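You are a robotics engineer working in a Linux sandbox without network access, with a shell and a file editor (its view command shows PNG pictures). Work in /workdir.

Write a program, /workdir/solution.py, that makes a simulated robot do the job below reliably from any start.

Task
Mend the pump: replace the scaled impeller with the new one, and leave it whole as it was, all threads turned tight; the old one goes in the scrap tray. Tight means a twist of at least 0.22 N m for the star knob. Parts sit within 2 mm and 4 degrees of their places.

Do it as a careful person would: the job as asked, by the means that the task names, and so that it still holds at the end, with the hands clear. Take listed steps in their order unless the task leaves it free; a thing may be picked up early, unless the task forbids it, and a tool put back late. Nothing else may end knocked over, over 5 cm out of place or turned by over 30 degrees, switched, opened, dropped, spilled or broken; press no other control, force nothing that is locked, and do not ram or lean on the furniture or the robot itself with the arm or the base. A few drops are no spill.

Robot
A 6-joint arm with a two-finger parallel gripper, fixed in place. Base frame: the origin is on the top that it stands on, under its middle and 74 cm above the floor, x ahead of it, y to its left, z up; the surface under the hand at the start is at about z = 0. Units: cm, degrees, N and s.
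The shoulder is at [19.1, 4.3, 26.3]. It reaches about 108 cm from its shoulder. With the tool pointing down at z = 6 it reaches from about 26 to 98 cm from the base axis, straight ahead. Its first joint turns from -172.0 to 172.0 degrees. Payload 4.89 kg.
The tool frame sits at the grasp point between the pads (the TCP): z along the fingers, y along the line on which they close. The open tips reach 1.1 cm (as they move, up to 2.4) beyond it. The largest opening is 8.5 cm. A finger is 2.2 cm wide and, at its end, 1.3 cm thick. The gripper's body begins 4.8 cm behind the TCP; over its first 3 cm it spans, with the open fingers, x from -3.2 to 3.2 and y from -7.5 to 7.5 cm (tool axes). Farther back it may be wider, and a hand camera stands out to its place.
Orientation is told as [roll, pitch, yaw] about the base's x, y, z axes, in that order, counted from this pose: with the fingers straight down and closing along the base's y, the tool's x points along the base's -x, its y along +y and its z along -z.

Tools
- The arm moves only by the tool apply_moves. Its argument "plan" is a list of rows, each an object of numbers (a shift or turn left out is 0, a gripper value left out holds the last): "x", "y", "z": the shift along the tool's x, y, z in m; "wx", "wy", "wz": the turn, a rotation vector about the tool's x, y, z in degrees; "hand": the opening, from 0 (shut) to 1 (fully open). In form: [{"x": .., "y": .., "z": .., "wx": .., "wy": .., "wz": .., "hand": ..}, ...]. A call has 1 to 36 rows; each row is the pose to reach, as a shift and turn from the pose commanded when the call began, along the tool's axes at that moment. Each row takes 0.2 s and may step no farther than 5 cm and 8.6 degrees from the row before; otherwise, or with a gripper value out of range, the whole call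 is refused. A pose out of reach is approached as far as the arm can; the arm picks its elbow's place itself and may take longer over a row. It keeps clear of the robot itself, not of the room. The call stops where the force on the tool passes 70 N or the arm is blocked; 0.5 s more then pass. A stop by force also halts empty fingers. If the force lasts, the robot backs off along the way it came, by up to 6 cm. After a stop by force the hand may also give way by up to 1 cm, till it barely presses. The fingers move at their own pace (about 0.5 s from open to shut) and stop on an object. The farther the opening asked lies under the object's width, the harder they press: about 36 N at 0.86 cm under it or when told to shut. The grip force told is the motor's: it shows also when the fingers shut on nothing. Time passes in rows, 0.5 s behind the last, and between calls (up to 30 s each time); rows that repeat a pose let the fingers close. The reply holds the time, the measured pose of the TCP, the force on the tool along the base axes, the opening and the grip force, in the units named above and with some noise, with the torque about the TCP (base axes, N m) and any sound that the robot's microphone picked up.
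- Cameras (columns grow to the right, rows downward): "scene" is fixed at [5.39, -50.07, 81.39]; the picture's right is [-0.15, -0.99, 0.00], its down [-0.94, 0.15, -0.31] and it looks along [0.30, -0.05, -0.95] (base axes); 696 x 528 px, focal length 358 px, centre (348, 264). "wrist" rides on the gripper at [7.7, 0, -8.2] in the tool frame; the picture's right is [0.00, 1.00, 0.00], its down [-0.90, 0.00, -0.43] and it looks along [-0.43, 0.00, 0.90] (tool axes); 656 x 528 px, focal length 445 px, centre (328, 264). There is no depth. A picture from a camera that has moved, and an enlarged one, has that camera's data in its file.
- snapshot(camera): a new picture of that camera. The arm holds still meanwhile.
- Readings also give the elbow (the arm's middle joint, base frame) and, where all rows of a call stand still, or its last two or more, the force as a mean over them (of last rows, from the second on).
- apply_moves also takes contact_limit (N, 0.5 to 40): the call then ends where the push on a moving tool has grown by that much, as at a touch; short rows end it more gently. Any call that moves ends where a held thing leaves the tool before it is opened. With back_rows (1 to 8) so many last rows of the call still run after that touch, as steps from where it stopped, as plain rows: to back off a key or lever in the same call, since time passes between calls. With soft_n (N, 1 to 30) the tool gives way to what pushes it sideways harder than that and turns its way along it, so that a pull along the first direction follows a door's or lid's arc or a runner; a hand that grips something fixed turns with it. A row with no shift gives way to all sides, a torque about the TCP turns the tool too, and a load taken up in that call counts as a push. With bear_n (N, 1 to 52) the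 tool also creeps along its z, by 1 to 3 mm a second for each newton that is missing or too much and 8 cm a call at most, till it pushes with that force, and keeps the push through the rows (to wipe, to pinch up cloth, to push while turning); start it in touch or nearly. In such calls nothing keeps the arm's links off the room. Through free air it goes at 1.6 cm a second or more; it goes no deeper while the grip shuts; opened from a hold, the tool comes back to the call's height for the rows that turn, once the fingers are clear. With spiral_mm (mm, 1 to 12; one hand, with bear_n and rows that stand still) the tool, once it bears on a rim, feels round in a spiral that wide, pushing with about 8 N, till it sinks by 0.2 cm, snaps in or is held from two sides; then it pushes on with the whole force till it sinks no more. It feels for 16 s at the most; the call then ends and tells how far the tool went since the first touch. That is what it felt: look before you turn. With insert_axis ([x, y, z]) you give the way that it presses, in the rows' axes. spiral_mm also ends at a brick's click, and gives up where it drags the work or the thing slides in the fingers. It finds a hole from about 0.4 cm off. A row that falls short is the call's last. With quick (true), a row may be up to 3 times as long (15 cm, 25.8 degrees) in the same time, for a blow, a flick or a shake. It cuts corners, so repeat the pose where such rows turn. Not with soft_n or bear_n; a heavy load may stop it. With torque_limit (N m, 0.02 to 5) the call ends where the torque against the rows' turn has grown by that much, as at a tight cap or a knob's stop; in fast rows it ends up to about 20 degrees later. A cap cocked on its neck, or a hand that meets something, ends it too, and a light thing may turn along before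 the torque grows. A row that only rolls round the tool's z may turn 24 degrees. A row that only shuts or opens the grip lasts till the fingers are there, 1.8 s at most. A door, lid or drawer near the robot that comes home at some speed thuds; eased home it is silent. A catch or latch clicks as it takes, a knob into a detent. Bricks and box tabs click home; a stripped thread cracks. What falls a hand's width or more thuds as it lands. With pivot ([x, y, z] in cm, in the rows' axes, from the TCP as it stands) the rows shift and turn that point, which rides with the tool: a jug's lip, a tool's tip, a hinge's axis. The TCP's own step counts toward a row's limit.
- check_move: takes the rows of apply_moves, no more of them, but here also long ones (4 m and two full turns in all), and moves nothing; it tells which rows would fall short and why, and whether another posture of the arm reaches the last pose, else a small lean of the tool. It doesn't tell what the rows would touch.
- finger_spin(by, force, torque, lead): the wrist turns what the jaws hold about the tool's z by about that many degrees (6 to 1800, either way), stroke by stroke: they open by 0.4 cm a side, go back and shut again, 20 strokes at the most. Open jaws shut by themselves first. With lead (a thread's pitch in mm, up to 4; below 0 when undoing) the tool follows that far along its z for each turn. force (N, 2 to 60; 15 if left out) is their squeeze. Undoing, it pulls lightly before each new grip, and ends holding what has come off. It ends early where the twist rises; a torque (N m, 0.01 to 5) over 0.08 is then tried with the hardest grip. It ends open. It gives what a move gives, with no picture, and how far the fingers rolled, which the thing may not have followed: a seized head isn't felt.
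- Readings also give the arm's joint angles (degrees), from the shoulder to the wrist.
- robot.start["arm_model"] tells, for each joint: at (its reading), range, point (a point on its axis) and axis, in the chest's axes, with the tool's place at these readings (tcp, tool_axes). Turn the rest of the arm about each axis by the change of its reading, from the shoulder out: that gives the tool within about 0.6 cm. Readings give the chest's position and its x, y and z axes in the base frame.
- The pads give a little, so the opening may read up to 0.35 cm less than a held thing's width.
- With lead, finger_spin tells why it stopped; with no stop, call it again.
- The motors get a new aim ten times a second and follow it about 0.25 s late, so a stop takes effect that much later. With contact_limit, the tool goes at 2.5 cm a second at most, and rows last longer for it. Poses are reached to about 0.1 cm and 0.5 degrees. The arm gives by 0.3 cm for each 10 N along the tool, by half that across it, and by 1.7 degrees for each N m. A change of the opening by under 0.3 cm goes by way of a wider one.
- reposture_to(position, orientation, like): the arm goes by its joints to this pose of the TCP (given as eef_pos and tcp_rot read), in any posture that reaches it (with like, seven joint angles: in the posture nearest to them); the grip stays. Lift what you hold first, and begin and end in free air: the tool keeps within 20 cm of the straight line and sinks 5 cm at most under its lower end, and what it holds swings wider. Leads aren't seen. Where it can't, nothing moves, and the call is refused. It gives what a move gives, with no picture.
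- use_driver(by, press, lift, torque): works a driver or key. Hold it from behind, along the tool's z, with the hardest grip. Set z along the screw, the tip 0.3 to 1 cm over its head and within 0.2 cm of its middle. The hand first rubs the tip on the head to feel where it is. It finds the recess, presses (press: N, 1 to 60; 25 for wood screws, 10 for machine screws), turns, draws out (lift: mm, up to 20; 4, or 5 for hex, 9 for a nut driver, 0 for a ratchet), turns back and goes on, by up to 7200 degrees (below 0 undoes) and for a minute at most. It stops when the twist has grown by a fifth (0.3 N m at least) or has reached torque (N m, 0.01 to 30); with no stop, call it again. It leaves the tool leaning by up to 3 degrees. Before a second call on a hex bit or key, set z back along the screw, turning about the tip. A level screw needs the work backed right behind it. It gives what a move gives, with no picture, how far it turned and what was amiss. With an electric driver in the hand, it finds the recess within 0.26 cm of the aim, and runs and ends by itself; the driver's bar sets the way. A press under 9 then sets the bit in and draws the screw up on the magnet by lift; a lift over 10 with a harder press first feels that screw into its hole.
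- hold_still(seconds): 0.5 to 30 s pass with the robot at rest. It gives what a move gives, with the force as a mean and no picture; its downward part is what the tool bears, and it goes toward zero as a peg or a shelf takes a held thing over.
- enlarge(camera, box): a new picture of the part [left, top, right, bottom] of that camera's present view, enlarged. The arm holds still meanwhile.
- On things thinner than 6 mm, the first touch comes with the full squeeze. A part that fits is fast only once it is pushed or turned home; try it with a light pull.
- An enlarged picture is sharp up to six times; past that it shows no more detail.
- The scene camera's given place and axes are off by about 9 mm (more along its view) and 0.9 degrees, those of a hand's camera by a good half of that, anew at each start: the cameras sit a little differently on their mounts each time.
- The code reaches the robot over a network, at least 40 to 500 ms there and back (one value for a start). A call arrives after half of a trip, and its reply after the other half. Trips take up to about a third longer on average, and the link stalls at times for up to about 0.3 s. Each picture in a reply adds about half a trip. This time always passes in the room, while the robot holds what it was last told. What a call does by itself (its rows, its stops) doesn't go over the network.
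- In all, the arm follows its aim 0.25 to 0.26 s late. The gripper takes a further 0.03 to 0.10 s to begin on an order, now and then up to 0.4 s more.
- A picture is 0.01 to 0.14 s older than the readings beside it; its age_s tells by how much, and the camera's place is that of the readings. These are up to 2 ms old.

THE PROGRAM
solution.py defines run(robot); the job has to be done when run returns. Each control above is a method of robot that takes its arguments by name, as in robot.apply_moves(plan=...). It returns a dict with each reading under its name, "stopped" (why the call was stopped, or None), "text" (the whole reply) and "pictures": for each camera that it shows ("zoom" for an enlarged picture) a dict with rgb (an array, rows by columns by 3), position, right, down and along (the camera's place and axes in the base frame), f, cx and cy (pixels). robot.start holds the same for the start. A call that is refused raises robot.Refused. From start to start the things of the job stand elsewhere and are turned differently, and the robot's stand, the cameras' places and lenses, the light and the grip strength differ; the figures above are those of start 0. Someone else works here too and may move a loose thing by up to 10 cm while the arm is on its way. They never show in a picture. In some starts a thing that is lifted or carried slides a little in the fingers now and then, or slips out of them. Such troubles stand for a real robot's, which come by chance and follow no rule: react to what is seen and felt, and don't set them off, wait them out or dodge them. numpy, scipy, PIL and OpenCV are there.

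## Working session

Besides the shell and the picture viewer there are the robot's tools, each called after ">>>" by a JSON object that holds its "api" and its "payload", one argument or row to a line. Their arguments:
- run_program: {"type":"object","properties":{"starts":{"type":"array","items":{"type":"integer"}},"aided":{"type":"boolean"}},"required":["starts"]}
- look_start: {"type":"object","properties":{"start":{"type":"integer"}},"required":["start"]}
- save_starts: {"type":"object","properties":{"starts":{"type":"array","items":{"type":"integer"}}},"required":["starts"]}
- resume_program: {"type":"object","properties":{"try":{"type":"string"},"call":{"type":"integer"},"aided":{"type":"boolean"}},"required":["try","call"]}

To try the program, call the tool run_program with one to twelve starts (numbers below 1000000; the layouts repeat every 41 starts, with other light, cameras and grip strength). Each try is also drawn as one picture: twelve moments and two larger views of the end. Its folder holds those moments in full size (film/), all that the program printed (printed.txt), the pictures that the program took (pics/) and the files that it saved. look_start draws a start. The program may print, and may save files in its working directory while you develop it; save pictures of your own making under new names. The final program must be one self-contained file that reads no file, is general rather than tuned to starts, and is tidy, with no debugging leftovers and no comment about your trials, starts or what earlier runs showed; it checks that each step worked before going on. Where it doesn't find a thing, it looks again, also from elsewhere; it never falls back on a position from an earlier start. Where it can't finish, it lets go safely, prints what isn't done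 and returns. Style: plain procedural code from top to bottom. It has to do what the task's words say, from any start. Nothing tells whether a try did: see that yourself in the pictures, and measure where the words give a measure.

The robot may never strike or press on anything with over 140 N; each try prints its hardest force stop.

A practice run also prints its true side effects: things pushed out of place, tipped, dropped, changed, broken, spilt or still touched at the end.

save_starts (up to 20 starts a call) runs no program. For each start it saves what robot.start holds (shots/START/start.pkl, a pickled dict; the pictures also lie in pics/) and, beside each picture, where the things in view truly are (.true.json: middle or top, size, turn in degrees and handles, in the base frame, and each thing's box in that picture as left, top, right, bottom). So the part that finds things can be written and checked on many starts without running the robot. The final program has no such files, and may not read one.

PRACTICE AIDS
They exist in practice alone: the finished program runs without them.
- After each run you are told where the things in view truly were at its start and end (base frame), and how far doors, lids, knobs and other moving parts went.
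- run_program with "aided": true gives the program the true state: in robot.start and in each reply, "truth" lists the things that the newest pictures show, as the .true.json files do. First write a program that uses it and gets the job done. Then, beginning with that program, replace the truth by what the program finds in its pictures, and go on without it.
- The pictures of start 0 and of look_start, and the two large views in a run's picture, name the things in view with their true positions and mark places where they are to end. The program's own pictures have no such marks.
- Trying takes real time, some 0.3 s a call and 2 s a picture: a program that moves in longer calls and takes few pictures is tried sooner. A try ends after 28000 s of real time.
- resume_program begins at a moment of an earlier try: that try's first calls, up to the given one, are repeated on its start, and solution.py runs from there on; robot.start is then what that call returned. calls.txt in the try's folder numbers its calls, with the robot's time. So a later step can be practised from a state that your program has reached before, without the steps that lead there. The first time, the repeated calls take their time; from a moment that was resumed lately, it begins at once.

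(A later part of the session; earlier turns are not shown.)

View /workdir/dev/m0.png

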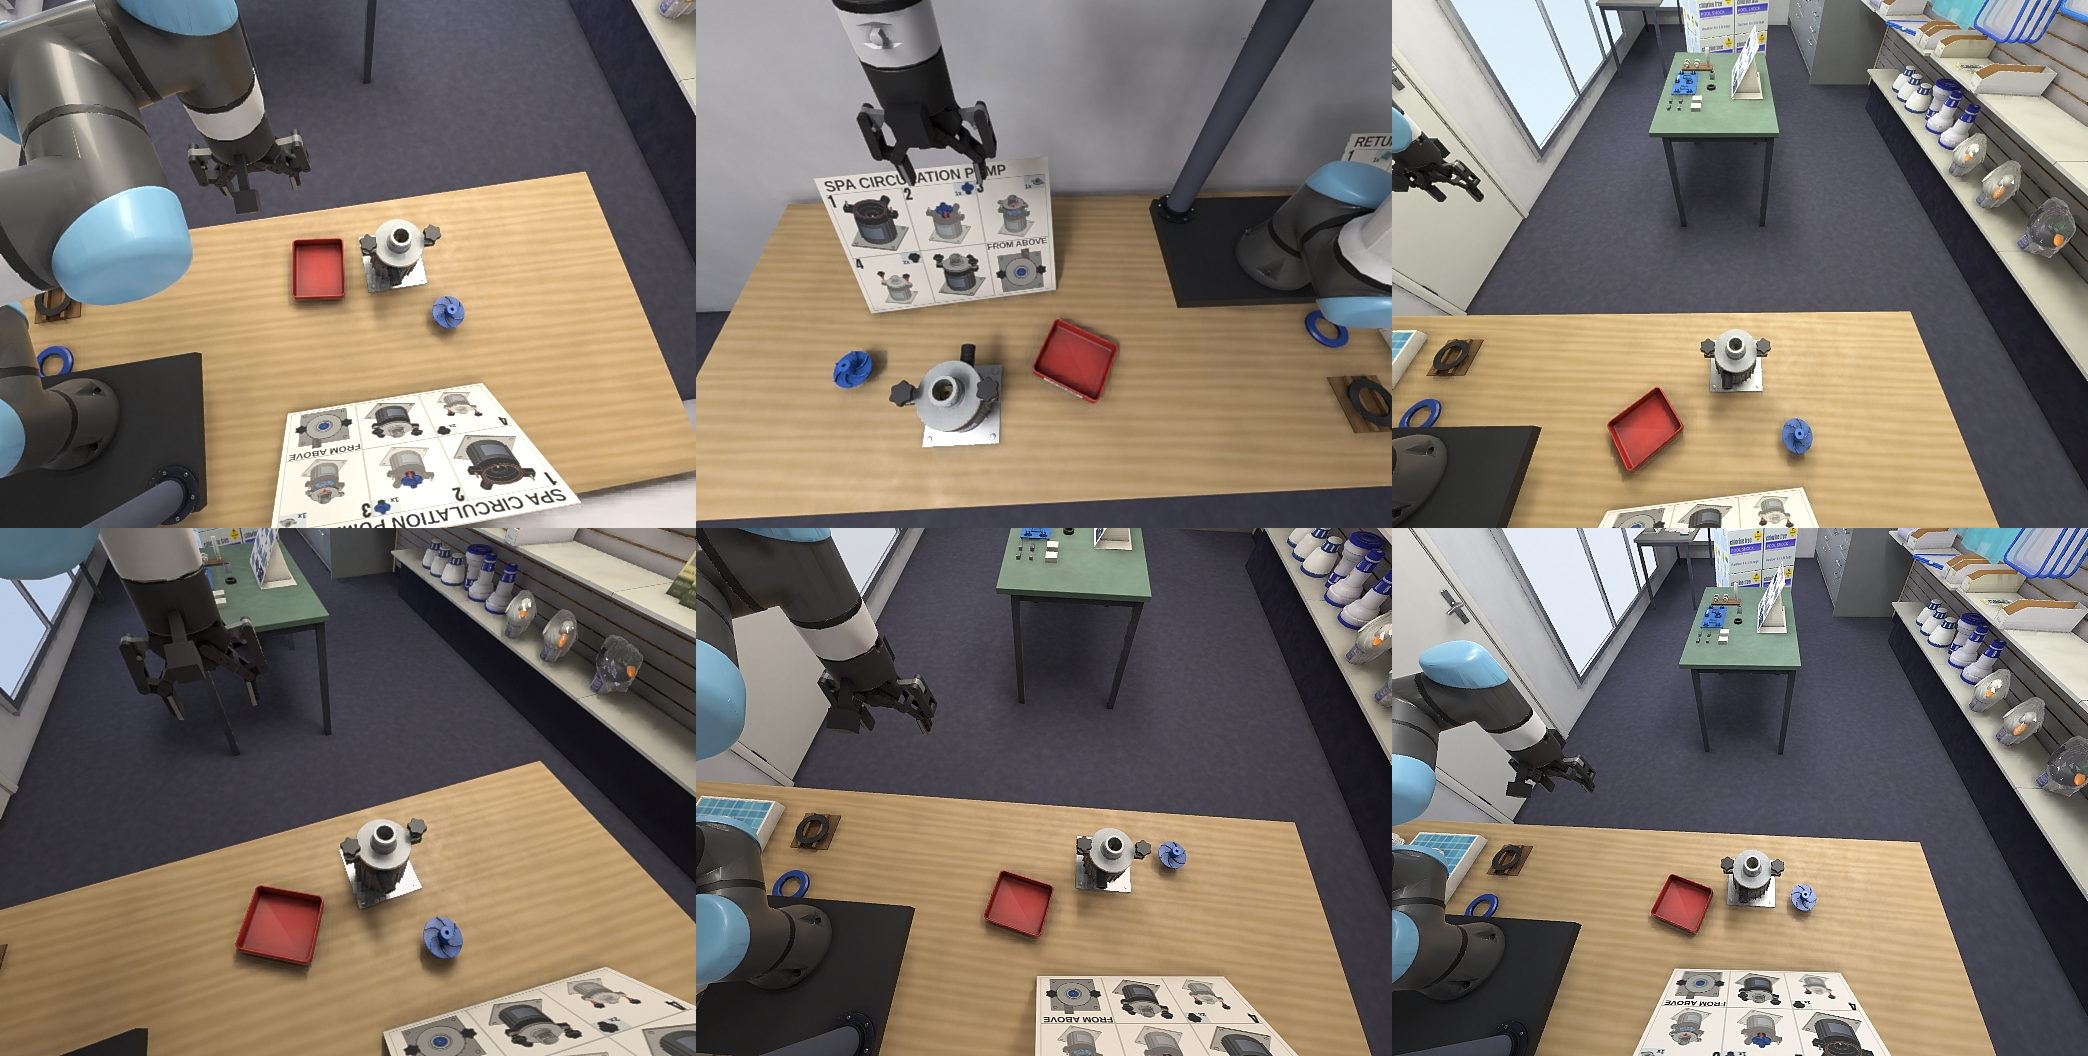

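View /workdir/dev/m12.png

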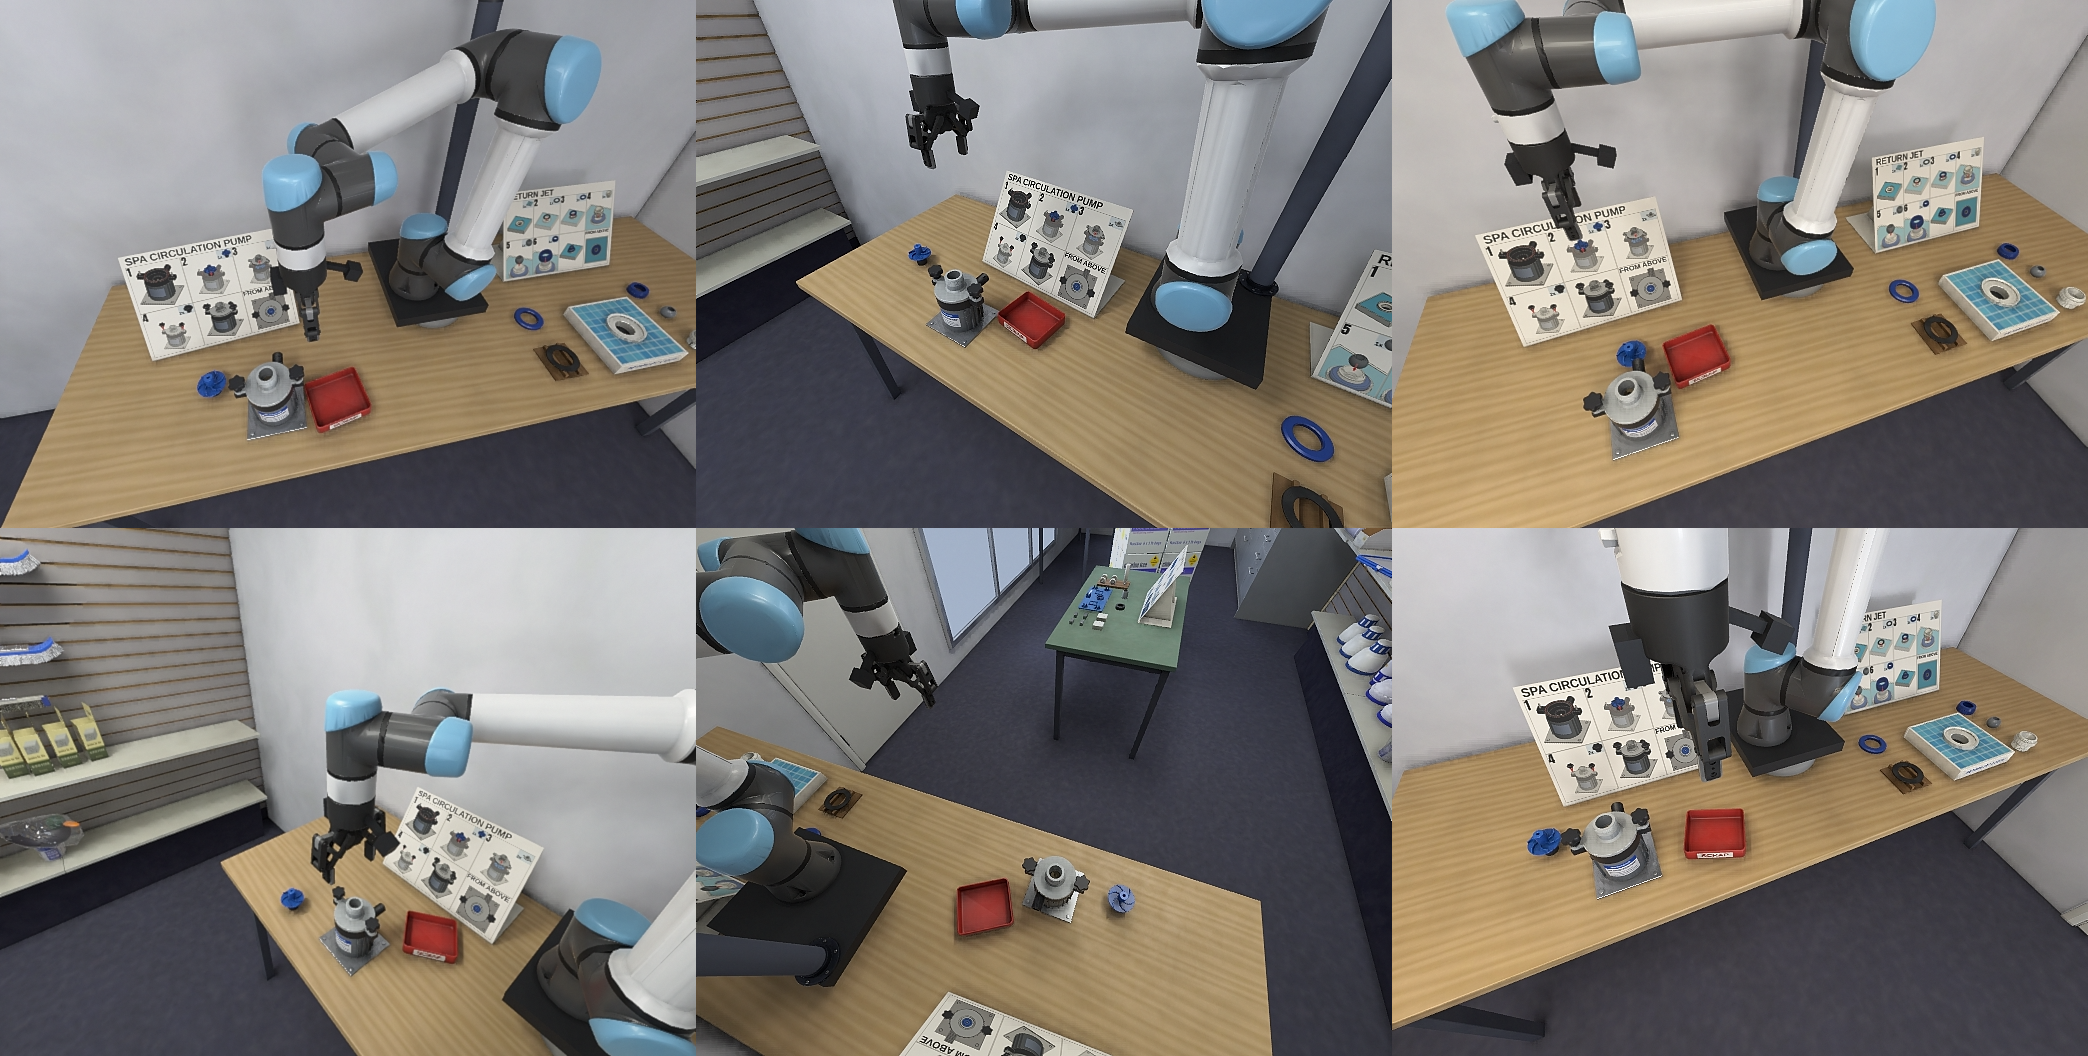

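View /workdir/dev/m30.png

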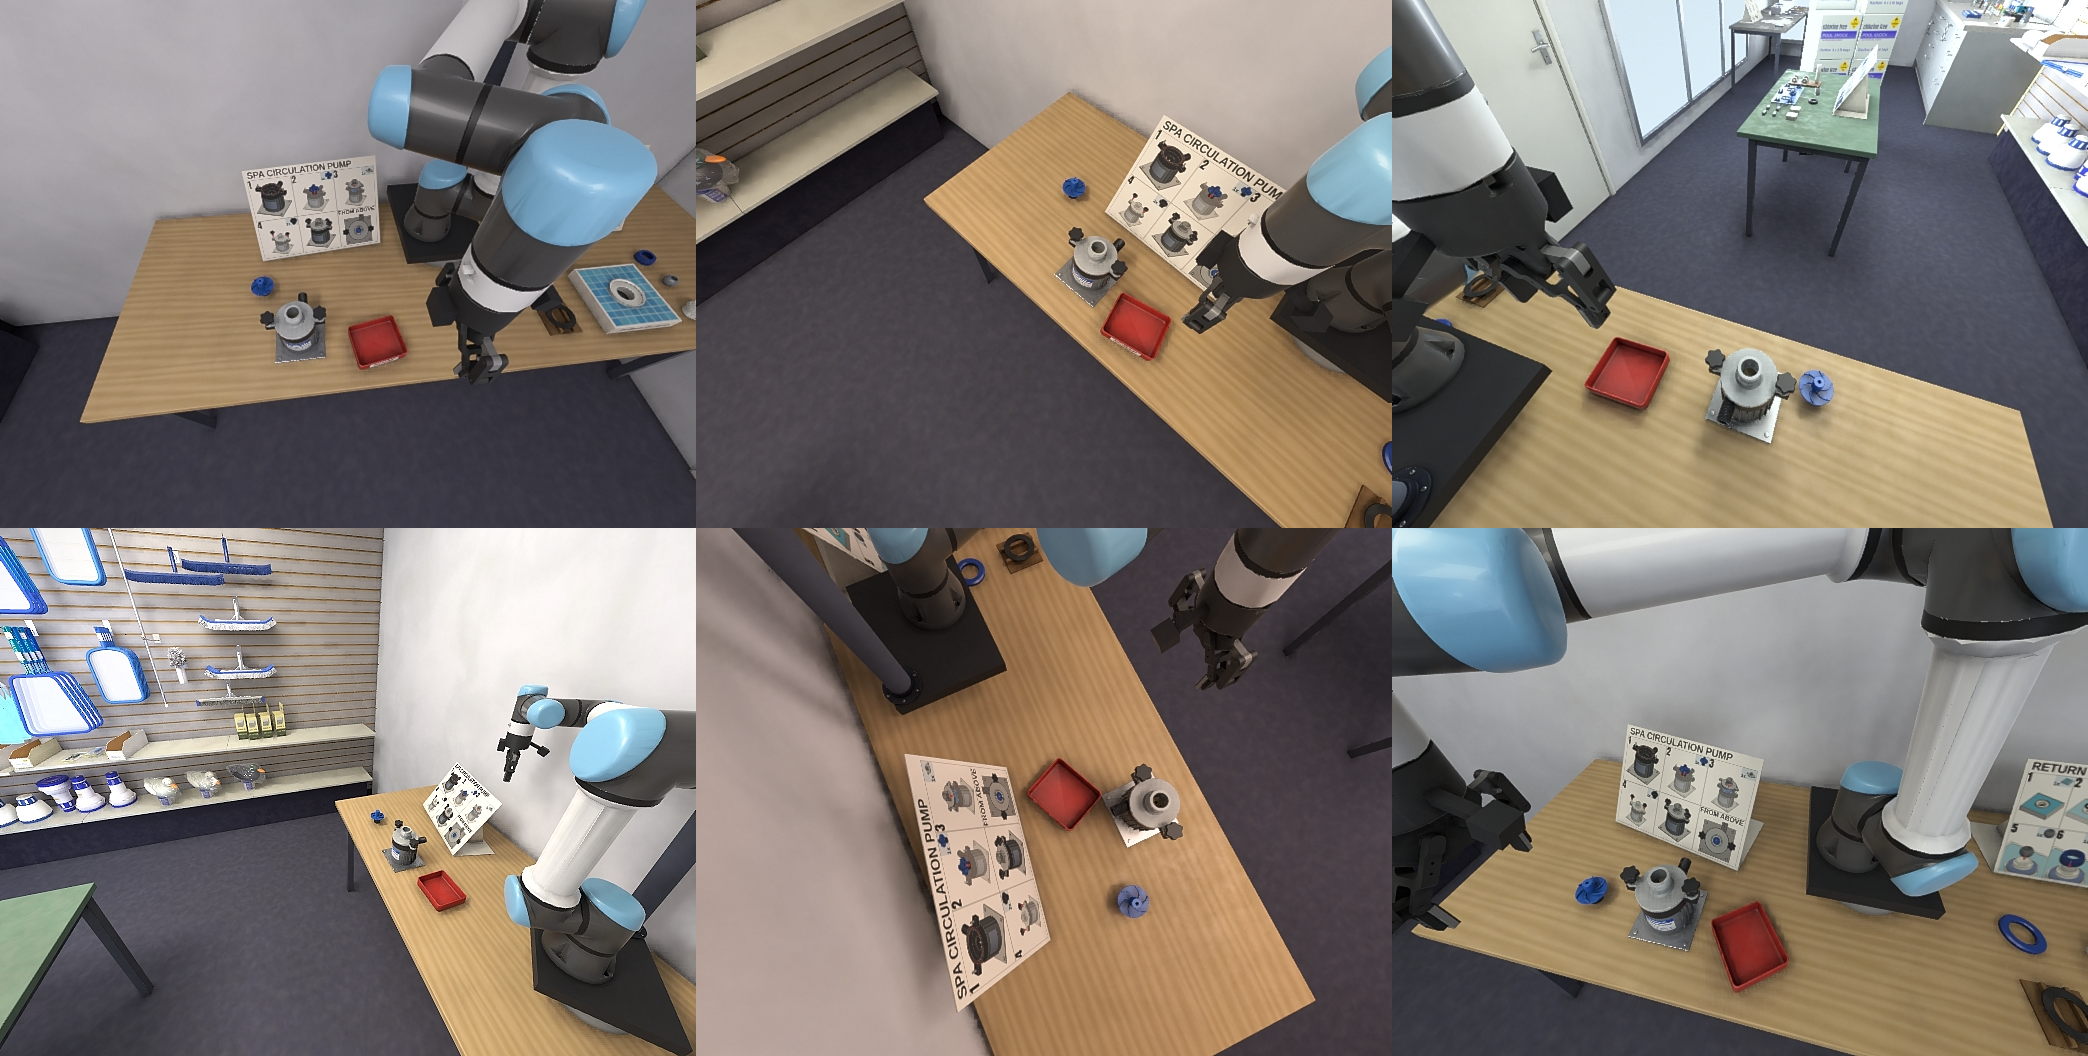

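```bash
cd /workdir; cat > dev/base.py <<'EOF'
import numpy as np, cv2, json, pickle
from scipy.spatial.transform import Rotation as Rot
R0 = np.diag([-1.0, 1.0, -1.0])
def rot_of(rpy): return Rot.from_euler('xyz', rpy, degrees=True).as_matrix() @ R0
def down(yaw): return rot_of([0,0,yaw])
class S: pass
def init(robot):
    S.robot=robot; S.r=robot.start; S.p=np.array(robot.start['eef_pos'],float); S.R=rot_of(robot.start['tcp_rot']); S.n=0
def sync(r):
    S.r=r; S.p=np.array(r['eef_pos'],float); S.R=rot_of(r['tcp_rot'])
def brief(r):
    return ' '.join(f"{k}={r[k]}" for k in ('clock','eef_pos','tcp_rot','force','torque','grip_width','gripper_force','stopped') if k in r)
def move(p=None,R=None,hand=None,step=4.5,turn=8.0,hold=0,verbose=False,**kw):
    p=S.p if p is None else np.array(p,float); R=S.R if R is None else R
    while True:
        d=S.R.T@(p-S.p); w=Rot.from_matrix(S.R.T@R).as_rotvec(degrees=True)
        n=max(1,int(np.ceil(np.linalg.norm(d)/step)),int(np.ceil(np.linalg.norm(w)/turn)))
        m=min(n,36-hold); rows=[]
        for i in range(1,m+1):
            f=i/n
            row=dict(x=d[0]*f/100,y=d[1]*f/100,z=d[2]*f/100,wx=w[0]*f,wy=w[1]*f,wz=w[2]*f)
            row={k:float(v) for k,v in row.items()}
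            if hand is not None: row['hand']=hand
            rows.append(row)
        rows+= [rows[-1]]*hold
        r=S.robot.apply_moves(plan=rows,**kw); S.r=r
        print(r['text'] if verbose else brief(r))
        if r['stopped']:
            sync(r); return r
        f=m/n
        S.p=S.p+S.R@d*f; S.R=S.R@Rot.from_rotvec(w*f,degrees=True).as_matrix()
        if m==n: return r
def truth(name,r=None):
    t=(r or S.robot.start)['truth']
    t=t['things'] if isinstance(t,dict) else t
    return [x for x in t if x['name']==name]
def proj(pic,P):
    d=np.asarray(P,float)-pic['position']
    z=d@pic['along']
    return np.stack([pic['cx']+pic['f']*(d@pic['right'])/z, pic['cy']+pic['f']*(d@pic['down'])/z],-1)
CAM=np.array([7.7,0,-8.2]); ALONG=np.array([-0.43,0,0.9027])
def look(target,yaw,dist,pitch=0):
    R=down(yaw)@Rot.from_euler('y',pitch,degrees=True).as_matrix()
    return move(np.array(target)-R@(CAM+ALONG*dist),R)
EOF
cat dev/base.py > solution.py; cat >> solution.py <<'EOF'
def run(robot):
    init(robot)
    print(robot.start['truth'])
    r=robot.enlarge(camera='scene',box=[110,150,370,320]); print(r['text'], r.keys())
    r=robot.enlarge(camera='scene',box=[120,180,250,255])
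    r=robot.enlarge(camera='scene',box=[230,170,360,250])
    r=robot.enlarge(camera='scene',box=[150,240,280,315])
    r=robot.enlarge(camera='scene',box=[240,230,370,305])
    r=robot.enlarge(camera='scene',box=[180,335,320,450])
    c=np.array(truth('pump cover')[0]['centre'])
    move([c[0],c[1],36],verbose=True)
    look(c,0,25,25.5); r=robot.snapshot(camera='wrist'); print(r['text'],r.keys())
    look(c,0,20,0); robot.snapshot(camera='wrist')
    look(c-[0,0,3],180-1,25,-20); robot.snapshot(camera='wrist')
    move([c[0],c[1],36],down(90))
    move([c[0],c[1],36],down(0))
    c=np.array(truth('new impeller')[0]['centre'])
    move([c[0],c[1],30],down(0))
    look(c,0,18,0); robot.snapshot(camera='wrist')
    look(c,0,20,25.5); robot.snapshot(camera='wrist')
    look(c,-40,20,-25); robot.snapshot(camera='wrist')
EOF
```

```text
(no output)
```

>>> {"api": "run_program", "payload": {
  "starts": [1],
  "aided": true
}}

```text
start 1: the program ran to its end; ended at 30 s after 22 calls; force stops 0; side effects: none; picture: runs/003_start1/film.png
truly, at the start (base frame, cm): new impeller middle [24.0, -86.3, 3.5], turned 20.0 degrees; pump cover middle [30.5, -65.0, 13.1], turned 90.0 degrees; star knob middle [30.5, -71.6, 13.4], turned 90.0 degrees; star knob middle [30.5, -58.4, 13.4], turned 90.0 degrees; scaled impeller middle [30.5, -65.0, 9.4], turned 90.0 degrees; pump scrap top [23.4, -43.1, 0.4], turned 62.0 degrees; leaflet middle [-0.6, -67.7, 13.3], turned 96.0 degrees; scrap tray middle [23.4, -43.1, 1.8], turned 62.0 degrees
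truly, at the end (base frame, cm): new impeller middle [24.0, -86.3, 3.5], turned 20.0 degrees; pump cover middle [30.5, -65.0, 13.1], turned 90.0 degrees; star knob middle [30.5, -71.6, 13.4], turned 90.0 degrees; star knob middle [30.5, -58.4, 13.4], turned 90.0 degrees; scaled impeller middle [30.5, -65.0, 9.4], turned 90.0 degrees; pump scrap top [23.4, -43.1, 0.4], turned 62.0 degrees; leaflet middle [-0.6, -67.7, 13.3], turned 96.0 degrees; scrap tray middle [23.4, -43.1, 1.8], turned 62.0 degrees
 0, 'foot_top_z': [5.9, 12.9]}, {'name': 'pump scrap', 'top': [23.4, -43.1, 0.4], 'size': [13.4, 11.4], 'yaw': 62.0}, {'name': 'leaflet', 'centre': [-0.6, -67.7, 13.3], 'size': [42.0, 19.3, 26.5], 'yaw': 96.0, 'tilt': 0, 'foot_top_z': [0.0, 26.5]}, {'name': 'scrap tray', 'centre': [23.4, -43.1, 1.8], 'size': [14.0, 12.0, 3.5], 'yaw': 62.0, 'tilt': 0, 'foot_top_z': [0.0, 3.5]}]
2.68 times; it has an f, cx and cy of its own dict_keys(['stopped', 'text', '2.68 times; it has an f, cx and cy of its own', 'truth', 'pictures'])
clock: 4.9
eef_pos: [30.34, -65.0, 36.05]
tcp_rot: [0.0, 0.0, -0.1]
force: [0.4, -0.4, 1.2]
torque: [0.01, -0.01, 0.02]
grip_width: 8.53
gripper_force: 0.0
joint angles: [-80.6, 26.7, 0.0, 69.2, 95.9, 90.0, -80.5]
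elbow: [9.79, -18.66, 64.39]
joints allow a turn about the tool's z of: [250.0, -90.0]
chest position: [-0.01, -0.0, 26.31]
chest axes: [[1.0, 0.0, 0.0], [0.0, 1.0, 0.0], [0.0, 0.0, 1.0]]
clock=6.6 eef_pos=[33.86, -65.05, 27.42] tcp_rot=[-0.1, 25.6, 0.2] force=[-0.9, 0.2, -0.5] torque=[-0.01, -0.04, -0.01] grip_width=8.53 gripper_force=0.1 stopped=None
taken dict_keys(['stopped', 'text', 'taken', 'truth', 'pictures'])
clock=9.4 eef_pos=[29.71, -64.89, 22.73] tcp_rot=[-0.2, 0.1, 0.2] force=[0.3, -0.3, -0.7] torque=[0.0, 0.01, -0.02] grip_width=8.53 gripper_force=0.1 stopped=None
clock=14.1 eef_pos=[34.61, -65.13, 22.82] tcp_rot=[10.2, -12.4, 101.2] force=[0.2, 0.1, -0.7] torque=[-0.01, 0.0, 0.0] grip_width=8.53 gripper_force=0.0 stopped=None
clock=17.6 eef_pos=[34.26, -55.44, 34.94] tcp_rot=[-7.7, 9.9, 14.6] force=[-0.7, 1.0, -0.3] torque=[0.01, -0.02, 0.0] grip_width=8.53 gripper_force=0.1 stopped=None
clock=20.8 eef_pos=[34.45, -55.41, 34.94] tcp_rot=[-10.0, -7.3, -74.4] force=[0.4, 0.4, 0.2] torque=[0.0, -0.03, -0.01] grip_width=8.53 gripper_force=0.0 stopped=None
clock=23.5 eef_pos=[11.82, -55.47, 31.72] tcp_rot=[-10.0, -7.2, -74.3] force=[0.3, -1.0, 1.0] torque=[0.01, 0.01, -0.03] grip_width=8.53 gripper_force=0.1 stopped=None
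clock=25.2 eef_pos=[9.13, -58.67, 13.75] tcp_rot=[-10.0, -7.1, -74.3] force=[0.8, 0.6, -0.1] torque=[-0.03, -0.03, -0.01] grip_width=8.53 gripper_force=0.0 stopped=None
clock=27.3 eef_pos=[10.35, -61.66, 15.45] tcp_rot=[-10.2, 17.7, -78.8] force=[-0.3, -0.2, 0.2] torque=[-0.01, 0.01, -0.05] grip_width=8.53 gripper_force=0.1 stopped=None
clock=30.0 eef_pos=[11.34, -54.07, 13.25] tcp_rot=[-3.8, -37.0, -112.8] force=[0.9, -0.8, -0.2] torque=[0.03, 0.01, 0.02] grip_width=8.53 gripper_force=0.0 stopped=None
```

```bash
cd /workdir; ls -R runs/003_start1; cat runs/003_start1/calls.txt; head -c 2500 runs/003_start1/printed.txt | tail -c 1200
```

```text
runs/003_start1:
calls.txt
film
film.png
pics
printed.txt
solution.py

runs/003_start1/film:
00_0s.png
01_0s.png
02_7s.png
03_7s.png
04_14s.png
05_14s.png
06_21s.png
07_21s.png
08_27s.png
09_27s.png
10_30s.png
11_30s.png

runs/003_start1/pics:
000_scene.json
000_scene.png
000_wrist.json
000_wrist.png
001_zoom.json
001_zoom.png
002_zoom.json
002_zoom.png
003_zoom.json
003_zoom.png
004_zoom.json
004_zoom.png
005_zoom.json
005_zoom.png
006_zoom.json
006_zoom.png
010_wrist.json
010_wrist.png
012_wrist.json
012_wrist.png
015_wrist.json
015_wrist.png
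021_wrist.json
021_wrist.png
024_wrist.json
024_wrist.png
026_wrist.json
026_wrist.png
1 0.2 s enlarge
2 0.6 s enlarge
3 1.0 s enlarge
4 1.4 s enlarge
5 1.7 s enlarge
6 2.1 s enlarge
7 4.9 s apply_moves
8 6.6 s apply_moves
9 6.9 s snapshot
10 9.4 s apply_moves
11 9.7 s snapshot
12 14.1 s apply_moves
13 14.3 s snapshot
14 17.6 s apply_moves
15 20.8 s apply_moves
16 23.5 s apply_moves
17 25.2 s apply_moves
18 25.5 s snapshot
19 27.3 s apply_moves
20 27.5 s snapshot
21 30.0 s apply_moves
22 30.3 s snapshot
er_force: 0.0
joint angles: [-80.6, 26.7, 0.0, 69.2, 95.9, 90.0, -80.5]
elbow: [9.79, -18.66, 64.39]
joints allow a turn about the tool's z of: [250.0, -90.0]
chest position: [-0.01, -0.0, 26.31]
chest axes: [[1.0, 0.0, 0.0], [0.0, 1.0, 0.0], [0.0, 0.0, 1.0]]
clock=6.6 eef_pos=[33.86, -65.05, 27.42] tcp_rot=[-0.1, 25.6, 0.2] force=[-0.9, 0.2, -0.5] torque=[-0.01, -0.04, -0.01] grip_width=8.53 gripper_force=0.1 stopped=None
taken dict_keys(['stopped', 'text', 'taken', 'truth', 'pictures'])
clock=9.4 eef_pos=[29.71, -64.89, 22.73] tcp_rot=[-0.2, 0.1, 0.2] force=[0.3, -0.3, -0.7] torque=[0.0, 0.01, -0.02] grip_width=8.53 gripper_force=0.1 stopped=None
clock=14.1 eef_pos=[34.61, -65.13, 22.82] tcp_rot=[10.2, -12.4, 101.2] force=[0.2, 0.1, -0.7] torque=[-0.01, 0.0, 0.0] grip_width=8.53 gripper_force=0.0 stopped=None
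clock=17.6 eef_pos=[34.26, -55.44, 34.94] tcp_rot=[-7.7, 9.9, 14.6] force=[-0.7, 1.0, -0.3] torque=[0.01, -0.02, 0.0] grip_width=8.53 gripper_force=0.1 stopped=None
clock=20.8 eef_pos=[34.45, -55.41, 34.94] tcp_rot=[-10.0, -7.3, -74.4] force=[0.4, 0.4, 0.2] torque=[0.0, -0.03, -0.01] grip_width=8.53 gripper_force=0.0 stopped=None
clock=23.5 eef_pos=[11.82, -55.47, 31.72] tcp
```

```bash
cd /workdir; cat > dev/mont.py <<'EOF'
import sys,cv2,numpy as np
out=sys.argv[1]; cols=int(sys.argv[2]); W=int(sys.argv[3]); fs=sys.argv[4:]
H=int(W*0.8); ims=[]
for f in fs:
    im=cv2.imread(f); s=min(W/im.shape[1],H/im.shape[0]); im=cv2.resize(im,None,fx=s,fy=s,interpolation=cv2.INTER_AREA if s<1 else cv2.INTER_CUBIC)
    c=np.zeros((H,W,3),np.uint8); c[:im.shape[0],:im.shape[1]]=im[:H,:W]
    cv2.putText(c,'/'.join(f.split('/')[-3::2])[-30:],(3,14),0,0.45,(0,255,255),1); ims.append(c)
while len(ims)%cols: ims.append(ims[0]*0)
cv2.imwrite(out,np.vstack([np.hstack(ims[i:i+cols]) for i in range(0,len(ims),cols)]))
EOF
python3 dev/mont.py dev/a.png 3 660 runs/003_start1/pics/00[1-6]_zoom.png; python3 dev/mont.py dev/b.png 3 656 runs/003_start1/pics/01[025]_wrist.png
```

```text
(no output)
```

View /workdir/dev/a.png

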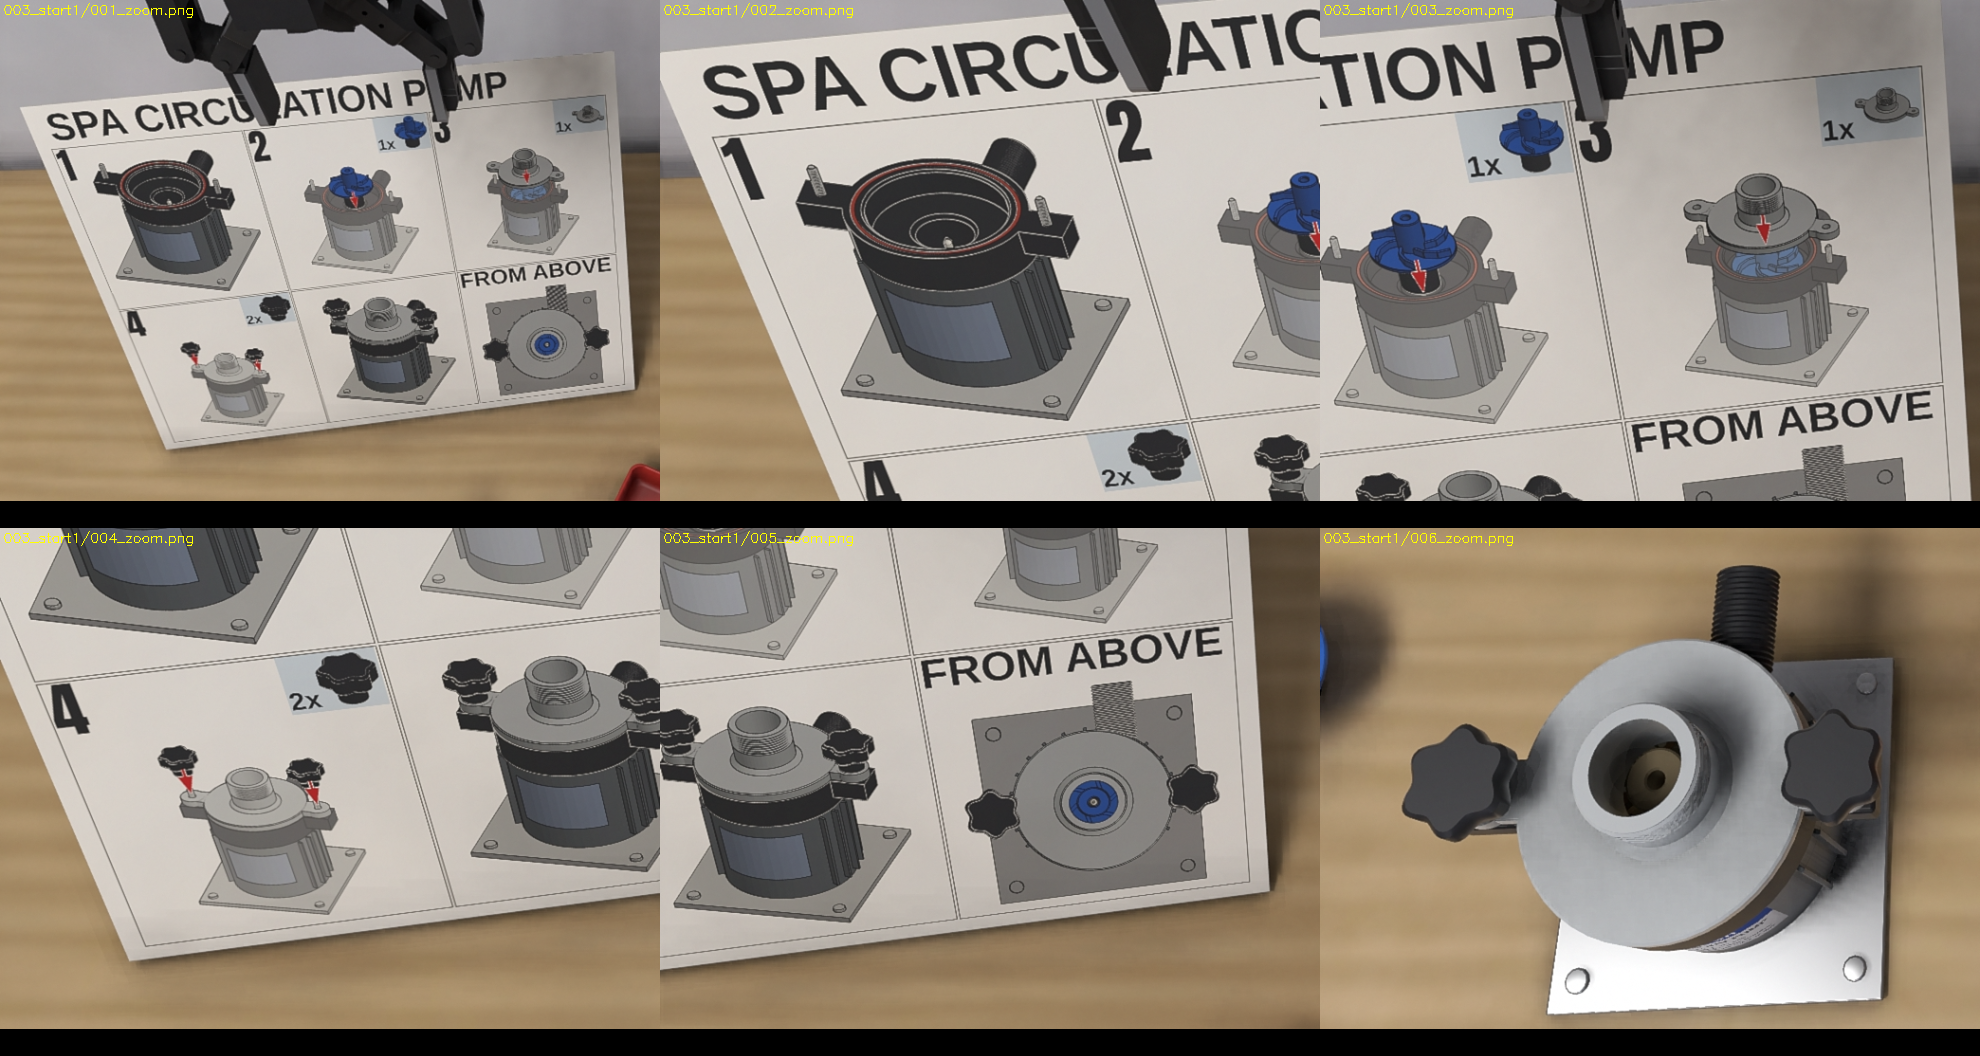

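View /workdir/dev/b.png

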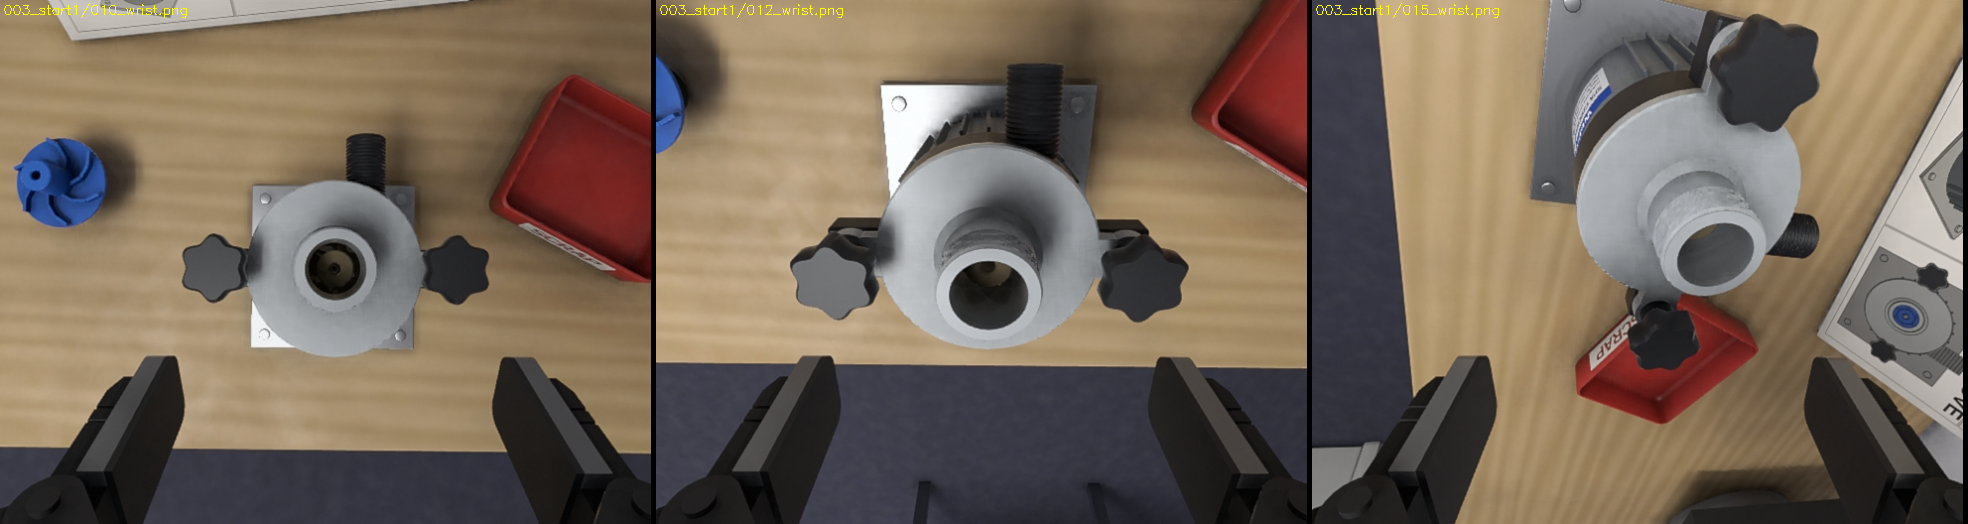

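```bash
cd /workdir; cat > dev/base.py <<'EOF'
import numpy as np, cv2, json, pickle
from scipy.spatial.transform import Rotation as Rot
R0 = np.diag([-1.0, 1.0, -1.0])
def rot_of(rpy): return Rot.from_euler('xyz', rpy, degrees=True).as_matrix() @ R0
def down(yaw): return rot_of([0,0,yaw])
class S: pass
def log(*a):
    print(*a,file=S.f,flush=True)
def init(robot):
    S.f=open('log.txt','w'); S.robot=robot; sync(robot.start); S.truth=robot.start.get('truth')
def sync(r):
    S.r=r; S.p=np.array(r['eef_pos'],float); S.R=rot_of(r['tcp_rot'])
KNOWN=('clock','eef_pos','tcp_rot','force','torque','grip_width','gripper_force','joint angles','elbow','chest position','chest axes','joints allow')
def brief(r):
    extra=[l for l in r['text'].split('\n') if not l.startswith(KNOWN)]
    return ' '.join(f"{k[:6]}={r[k]}" for k in ('clock','eef_pos','tcp_rot','force','torque','grip_width','gripper_force','stopped') if k in r and r[k] is not None)+' '+' | '.join(extra)
def call(name,**kw):
    r=getattr(S.robot,name)(**kw); sync(r); log(name[:6],{k:v for k,v in kw.items() if k!='plan'} or '',brief(r)); return r
def move(p=None,R=None,hand=None,step=4.5,turn=8.0,hold=0,**kw):
    p=S.p if p is None else np.array(p,float); R=S.R if R is None else R
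    while True:
        d=S.R.T@(p-S.p); w=Rot.from_matrix(S.R.T@R).as_rotvec(degrees=True)
        n=max(1,int(np.ceil(np.linalg.norm(d)/step)),int(np.ceil(np.linalg.norm(w)/turn)))
        m=min(n,36-hold); rows=[]
        for i in range(1,m+1):
            f=i/n
            row=dict(x=d[0]*f/100,y=d[1]*f/100,z=d[2]*f/100,wx=w[0]*f,wy=w[1]*f,wz=w[2]*f)
            row={k:float(v) for k,v in row.items()}
            if hand is not None: row['hand']=hand
            rows.append(row)
        rows+= [rows[-1]]*hold
        r=call('apply_moves',plan=rows,**kw)
        if r['stopped'] or m==n: return r
def exact(p,R=None,**kw):
    R=S.R if R is None else R
    r=move(p,R,**kw)
    for i in range(2):
        if np.linalg.norm(S.p-p)<0.03: break
        r=move(p,R)
    return r
def grip(w): return call('apply_moves',plan=[{'hand':w/8.5}])
def snap(cam='wrist'):
    r=S.robot.snapshot(camera=cam); S.truth=r.get('truth'); return r['pictures'][cam]
def truth(name):
    t=S.truth
    return [x for x in t if x['name']==name]
def showtruth():
    for x in S.truth: log('   T',x['name'],x.get('centre'),x['yaw'],x.get('tilt'),x.get('foot_top_z'))
def proj(pic,P):
    d=np.asarray(P,float)-pic['position']
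    z=d@pic['along']
    return np.stack([pic['cx']+pic['f']*(d@pic['right'])/z, pic['cy']+pic['f']*(d@pic['down'])/z],-1)
def zoom(P,rad,cam='scene'):
    pic=S.robot.start['pictures']['scene'] if cam=='scene' else snap()
    u=proj(pic,P); h=rad*pic['f']/((np.array(P)-pic['position'])@pic['along'])
    H,W=pic['rgb'].shape[:2]
    r=S.robot.enlarge(camera=cam,box=[int(max(0,u[0]-h*1.25)),int(max(0,u[1]-h)),int(min(W,u[0]+h*1.25)),int(min(H,u[1]+h))]); return r['pictures']['zoom']
CAM=np.array([7.7,0,-8.2]); ALONG=np.array([-0.43,0,0.9027])
def look(target,yaw,dist,pitch=0):
    R=down(yaw)@Rot.from_euler('y',pitch,degrees=True).as_matrix()
    return move(np.array(target)-R@(CAM+ALONG*dist),R)
EOF
cat dev/base.py > solution.py; cat >> solution.py <<'EOF'
def run(robot):
    init(robot)
    c=np.array(truth('pump cover')[0]['centre'])
    k=np.array(truth('star knob')[0]['centre'])
    move([k[0],k[1],34],down(0))
    exact([k[0],k[1],20],down(0),hand=5.2/8.5)
    snap()
    exact([k[0],k[1],15.0],down(0),step=1.5)
    snap(); zoom([k[0],k[1],18],14)
    grip(0); snap(); showtruth()
    for i in range(3):
        r=call('finger_spin',by=-360,force=30,lead=-1.0)
        snap(); showtruth()
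    r=call('finger_spin',by=-1800,force=30,lead=-1.0)
    snap(); showtruth(); zoom([k[0],k[1],18],14)
EOF
```

```text
(no output)
```

>>> {"api": "run_program", "payload": {
  "starts": [12],
  "aided": true
}}

```text
start 12: the program ran to its end; ended at 196 s after 21 calls; force stops 0; side effects: none; picture: runs/004_start12/film.png
truly, at the start (base frame, cm): new impeller middle [65.5, 18.3, 3.5], turned 148.0 degrees; pump cover middle [50.0, 25.5, 13.1], turned 180.0 degrees; star knob middle [56.6, 25.5, 13.3], turned 180.0 degrees; star knob middle [43.4, 25.5, 13.3], turned 180.0 degrees; scaled impeller middle [50.0, 25.5, 9.4], turned 180.0 degrees; pump scrap top [34.7, 27.5, 0.4], turned -170.0 degrees; scrap tray middle [34.7, 27.5, 1.8], turned -170.0 degrees
truly, at the end (base frame, cm): new impeller middle [65.5, 18.3, 3.5], turned 148.0 degrees; pump cover middle [50.0, 25.5, 13.1], turned 180.0 degrees; star knob middle [56.6, 25.5, 13.9], turned -18.0 degrees; star knob middle [43.4, 25.5, 13.3], turned 180.0 degrees; scaled impeller middle [50.0, 25.5, 9.4], turned 180.0 degrees; pump scrap top [34.7, 27.5, 0.4], turned -170.0 degrees; scrap tray middle [34.7, 27.5, 1.8], turned -170.0 degrees; leaflet middle [64.0, -6.0, 13.3], turned -173.0 degrees
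```

```bash
cd /workdir; d=$(ls -d runs/* | tail -1); ls $d $d/pics; grep -v "T \(new\|pump\|scal\|scra\|leaf\)" $d/log.txt
```

```text
runs/004_start12:
calls.txt
film
film.png
log.txt
pics
printed.txt
solution.py

runs/004_start12/pics:
000_scene.json
000_scene.png
000_wrist.json
000_wrist.png
006_wrist.json
006_wrist.png
010_wrist.json
010_wrist.png
011_zoom.json
011_zoom.png
014_wrist.json
014_wrist.png
017_wrist.json
017_wrist.png
020_wrist.json
020_wrist.png
023_wrist.json
023_wrist.png
026_wrist.json
026_wrist.png
027_zoom.json
027_zoom.png
apply_  clock=1.5 eef_po=[56.57, 25.52, 33.93] tcp_ro=[0.0, 0.4, 0.0] force=[0.5, -0.3, -0.7] torque=[0.01, -0.01, 0.02] grip_w=8.53 grippe=0.1 
apply_  clock=3.1 eef_po=[56.75, 25.4, 20.03] tcp_ro=[-0.1, -0.1, 0.0] force=[-0.2, -0.1, 0.1] torque=[0.0, 0.0, 0.0] grip_w=5.21 grippe=0.1 
apply_  clock=4.1 eef_po=[56.53, 25.53, 19.94] tcp_ro=[-0.1, -0.2, 0.0] force=[-0.8, 0.6, 0.1] torque=[0.0, 0.01, 0.01] grip_w=5.21 grippe=0.2 
apply_  clock=5.0 eef_po=[56.68, 25.5, 20.07] tcp_ro=[-0.1, -0.2, 0.0] force=[0.3, -0.2, 0.9] torque=[-0.02, 0.02, 0.01] grip_w=5.21 grippe=0.1 
apply_  clock=7.0 eef_po=[56.64, 25.68, 14.95] tcp_ro=[0.3, -0.1, 0.0] force=[-0.3, 0.0, -0.7] torque=[0.0, -0.01, 0.0] grip_w=5.21 grippe=0.1 
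apply_  clock=8.0 eef_po=[56.58, 25.46, 14.93] tcp_ro=[-0.1, 0.0, 0.0] force=[-0.4, 0.1, -0.9] torque=[-0.01, 0.0, 0.04] grip_w=5.21 grippe=0.0 
apply_  clock=9.0 eef_po=[56.58, 25.47, 15.05] tcp_ro=[-0.1, 0.0, 0.0] force=[-1.2, 0.3, -0.2] torque=[-0.02, 0.03, 0.01] grip_w=5.21 grippe=0.0 
apply_  clock=11.2 eef_po=[56.58, 25.51, 15.16] tcp_ro=[-0.1, 0.0, 0.0] force=[-0.8, -0.2, 2.6] torque=[0.1, 0.09, -0.02] grip_w=3.77 grippe=38.0 mean force: [0.01, -0.09, 1.84]
   T star knob [56.6, 25.5, 13.4] 180.0 0 [12.0, 14.7]
   T star knob [43.4, 25.5, 13.3] 180.0 0 [12.0, 14.7]
finger {'by': -360, 'force': 30, 'lead': -1.0} clock=55.0 eef_po=[56.59, 25.48, 15.36] tcp_ro=[0.4, 0.4, -0.4] force=[0.9, 0.8, -0.2] torque=[-0.02, -0.03, -0.01] grip_w=5.55 grippe=0.1 mean force: [0.08, -0.12, 0.0] | fingers rolled: -360.0 | strokes: 5
   T star knob [56.6, 25.5, 13.4] -180.0 0 [12.1, 14.8]
   T star knob [43.4, 25.5, 13.3] 180.0 0 [12.0, 14.7]
finger {'by': -360, 'force': 30, 'lead': -1.0} clock=92.2 eef_po=[56.62, 25.48, 15.58] tcp_ro=[0.4, 0.4, -0.1] force=[1.2, 0.5, 0.1] torque=[0.04, -0.01, -0.03] grip_w=5.58 grippe=0.1 mean force: [-0.01, 0.2, -0.02] | fingers rolled: -360.0 | strokes: 4
   T star knob [56.6, 25.5, 13.5] -179.0 0 [12.2, 14.9]
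   T star knob [43.4, 25.5, 13.3] 180.0 0 [12.0, 14.7]
finger {'by': -360, 'force': 30, 'lead': -1.0} clock=127.3 eef_po=[56.63, 25.45, 15.77] tcp_ro=[0.9, 0.8, 0.1] force=[1.0, 0.4, -0.7] torque=[0.0, 0.0, 0.01] grip_w=5.58 grippe=0.1 mean force: [-0.08, 0.05, 0.02] | fingers rolled: -360.0 | strokes: 4
   T star knob [56.6, 25.5, 13.6] -179.0 0 [12.3, 15.0]
   T star knob [43.4, 25.5, 13.3] 180.0 0 [12.0, 14.7]
finger {'by': -1800, 'force': 30, 'lead': -1.0} clock=194.9 eef_po=[56.65, 25.49, 16.14] tcp_ro=[0.4, -1.1, 160.8] force=[-0.1, -0.3, -0.5] torque=[-0.01, -0.03, 0.0] grip_w=5.63 grippe=0.0 mean force: [0.04, -0.03, -0.08] | fingers rolled: -880.0 | strokes: 6
   T star knob [56.6, 25.5, 13.9] -18.0 0 [12.5, 15.2]
   T star knob [43.4, 25.5, 13.3] 180.0 0 [12.0, 14.7]
```

```bash
cd /workdir; d=runs/004_start12; python3 dev/mont.py dev/a.png 3 560 $d/pics/{006_wrist,010_wrist,011_zoom,014_wrist,026_wrist,027_zoom}.png; cat $d/calls.txt | tail -4
```

```text
18 127.6 s snapshot
19 194.9 s finger_spin
20 195.2 s snapshot
21 195.6 s enlarge
```

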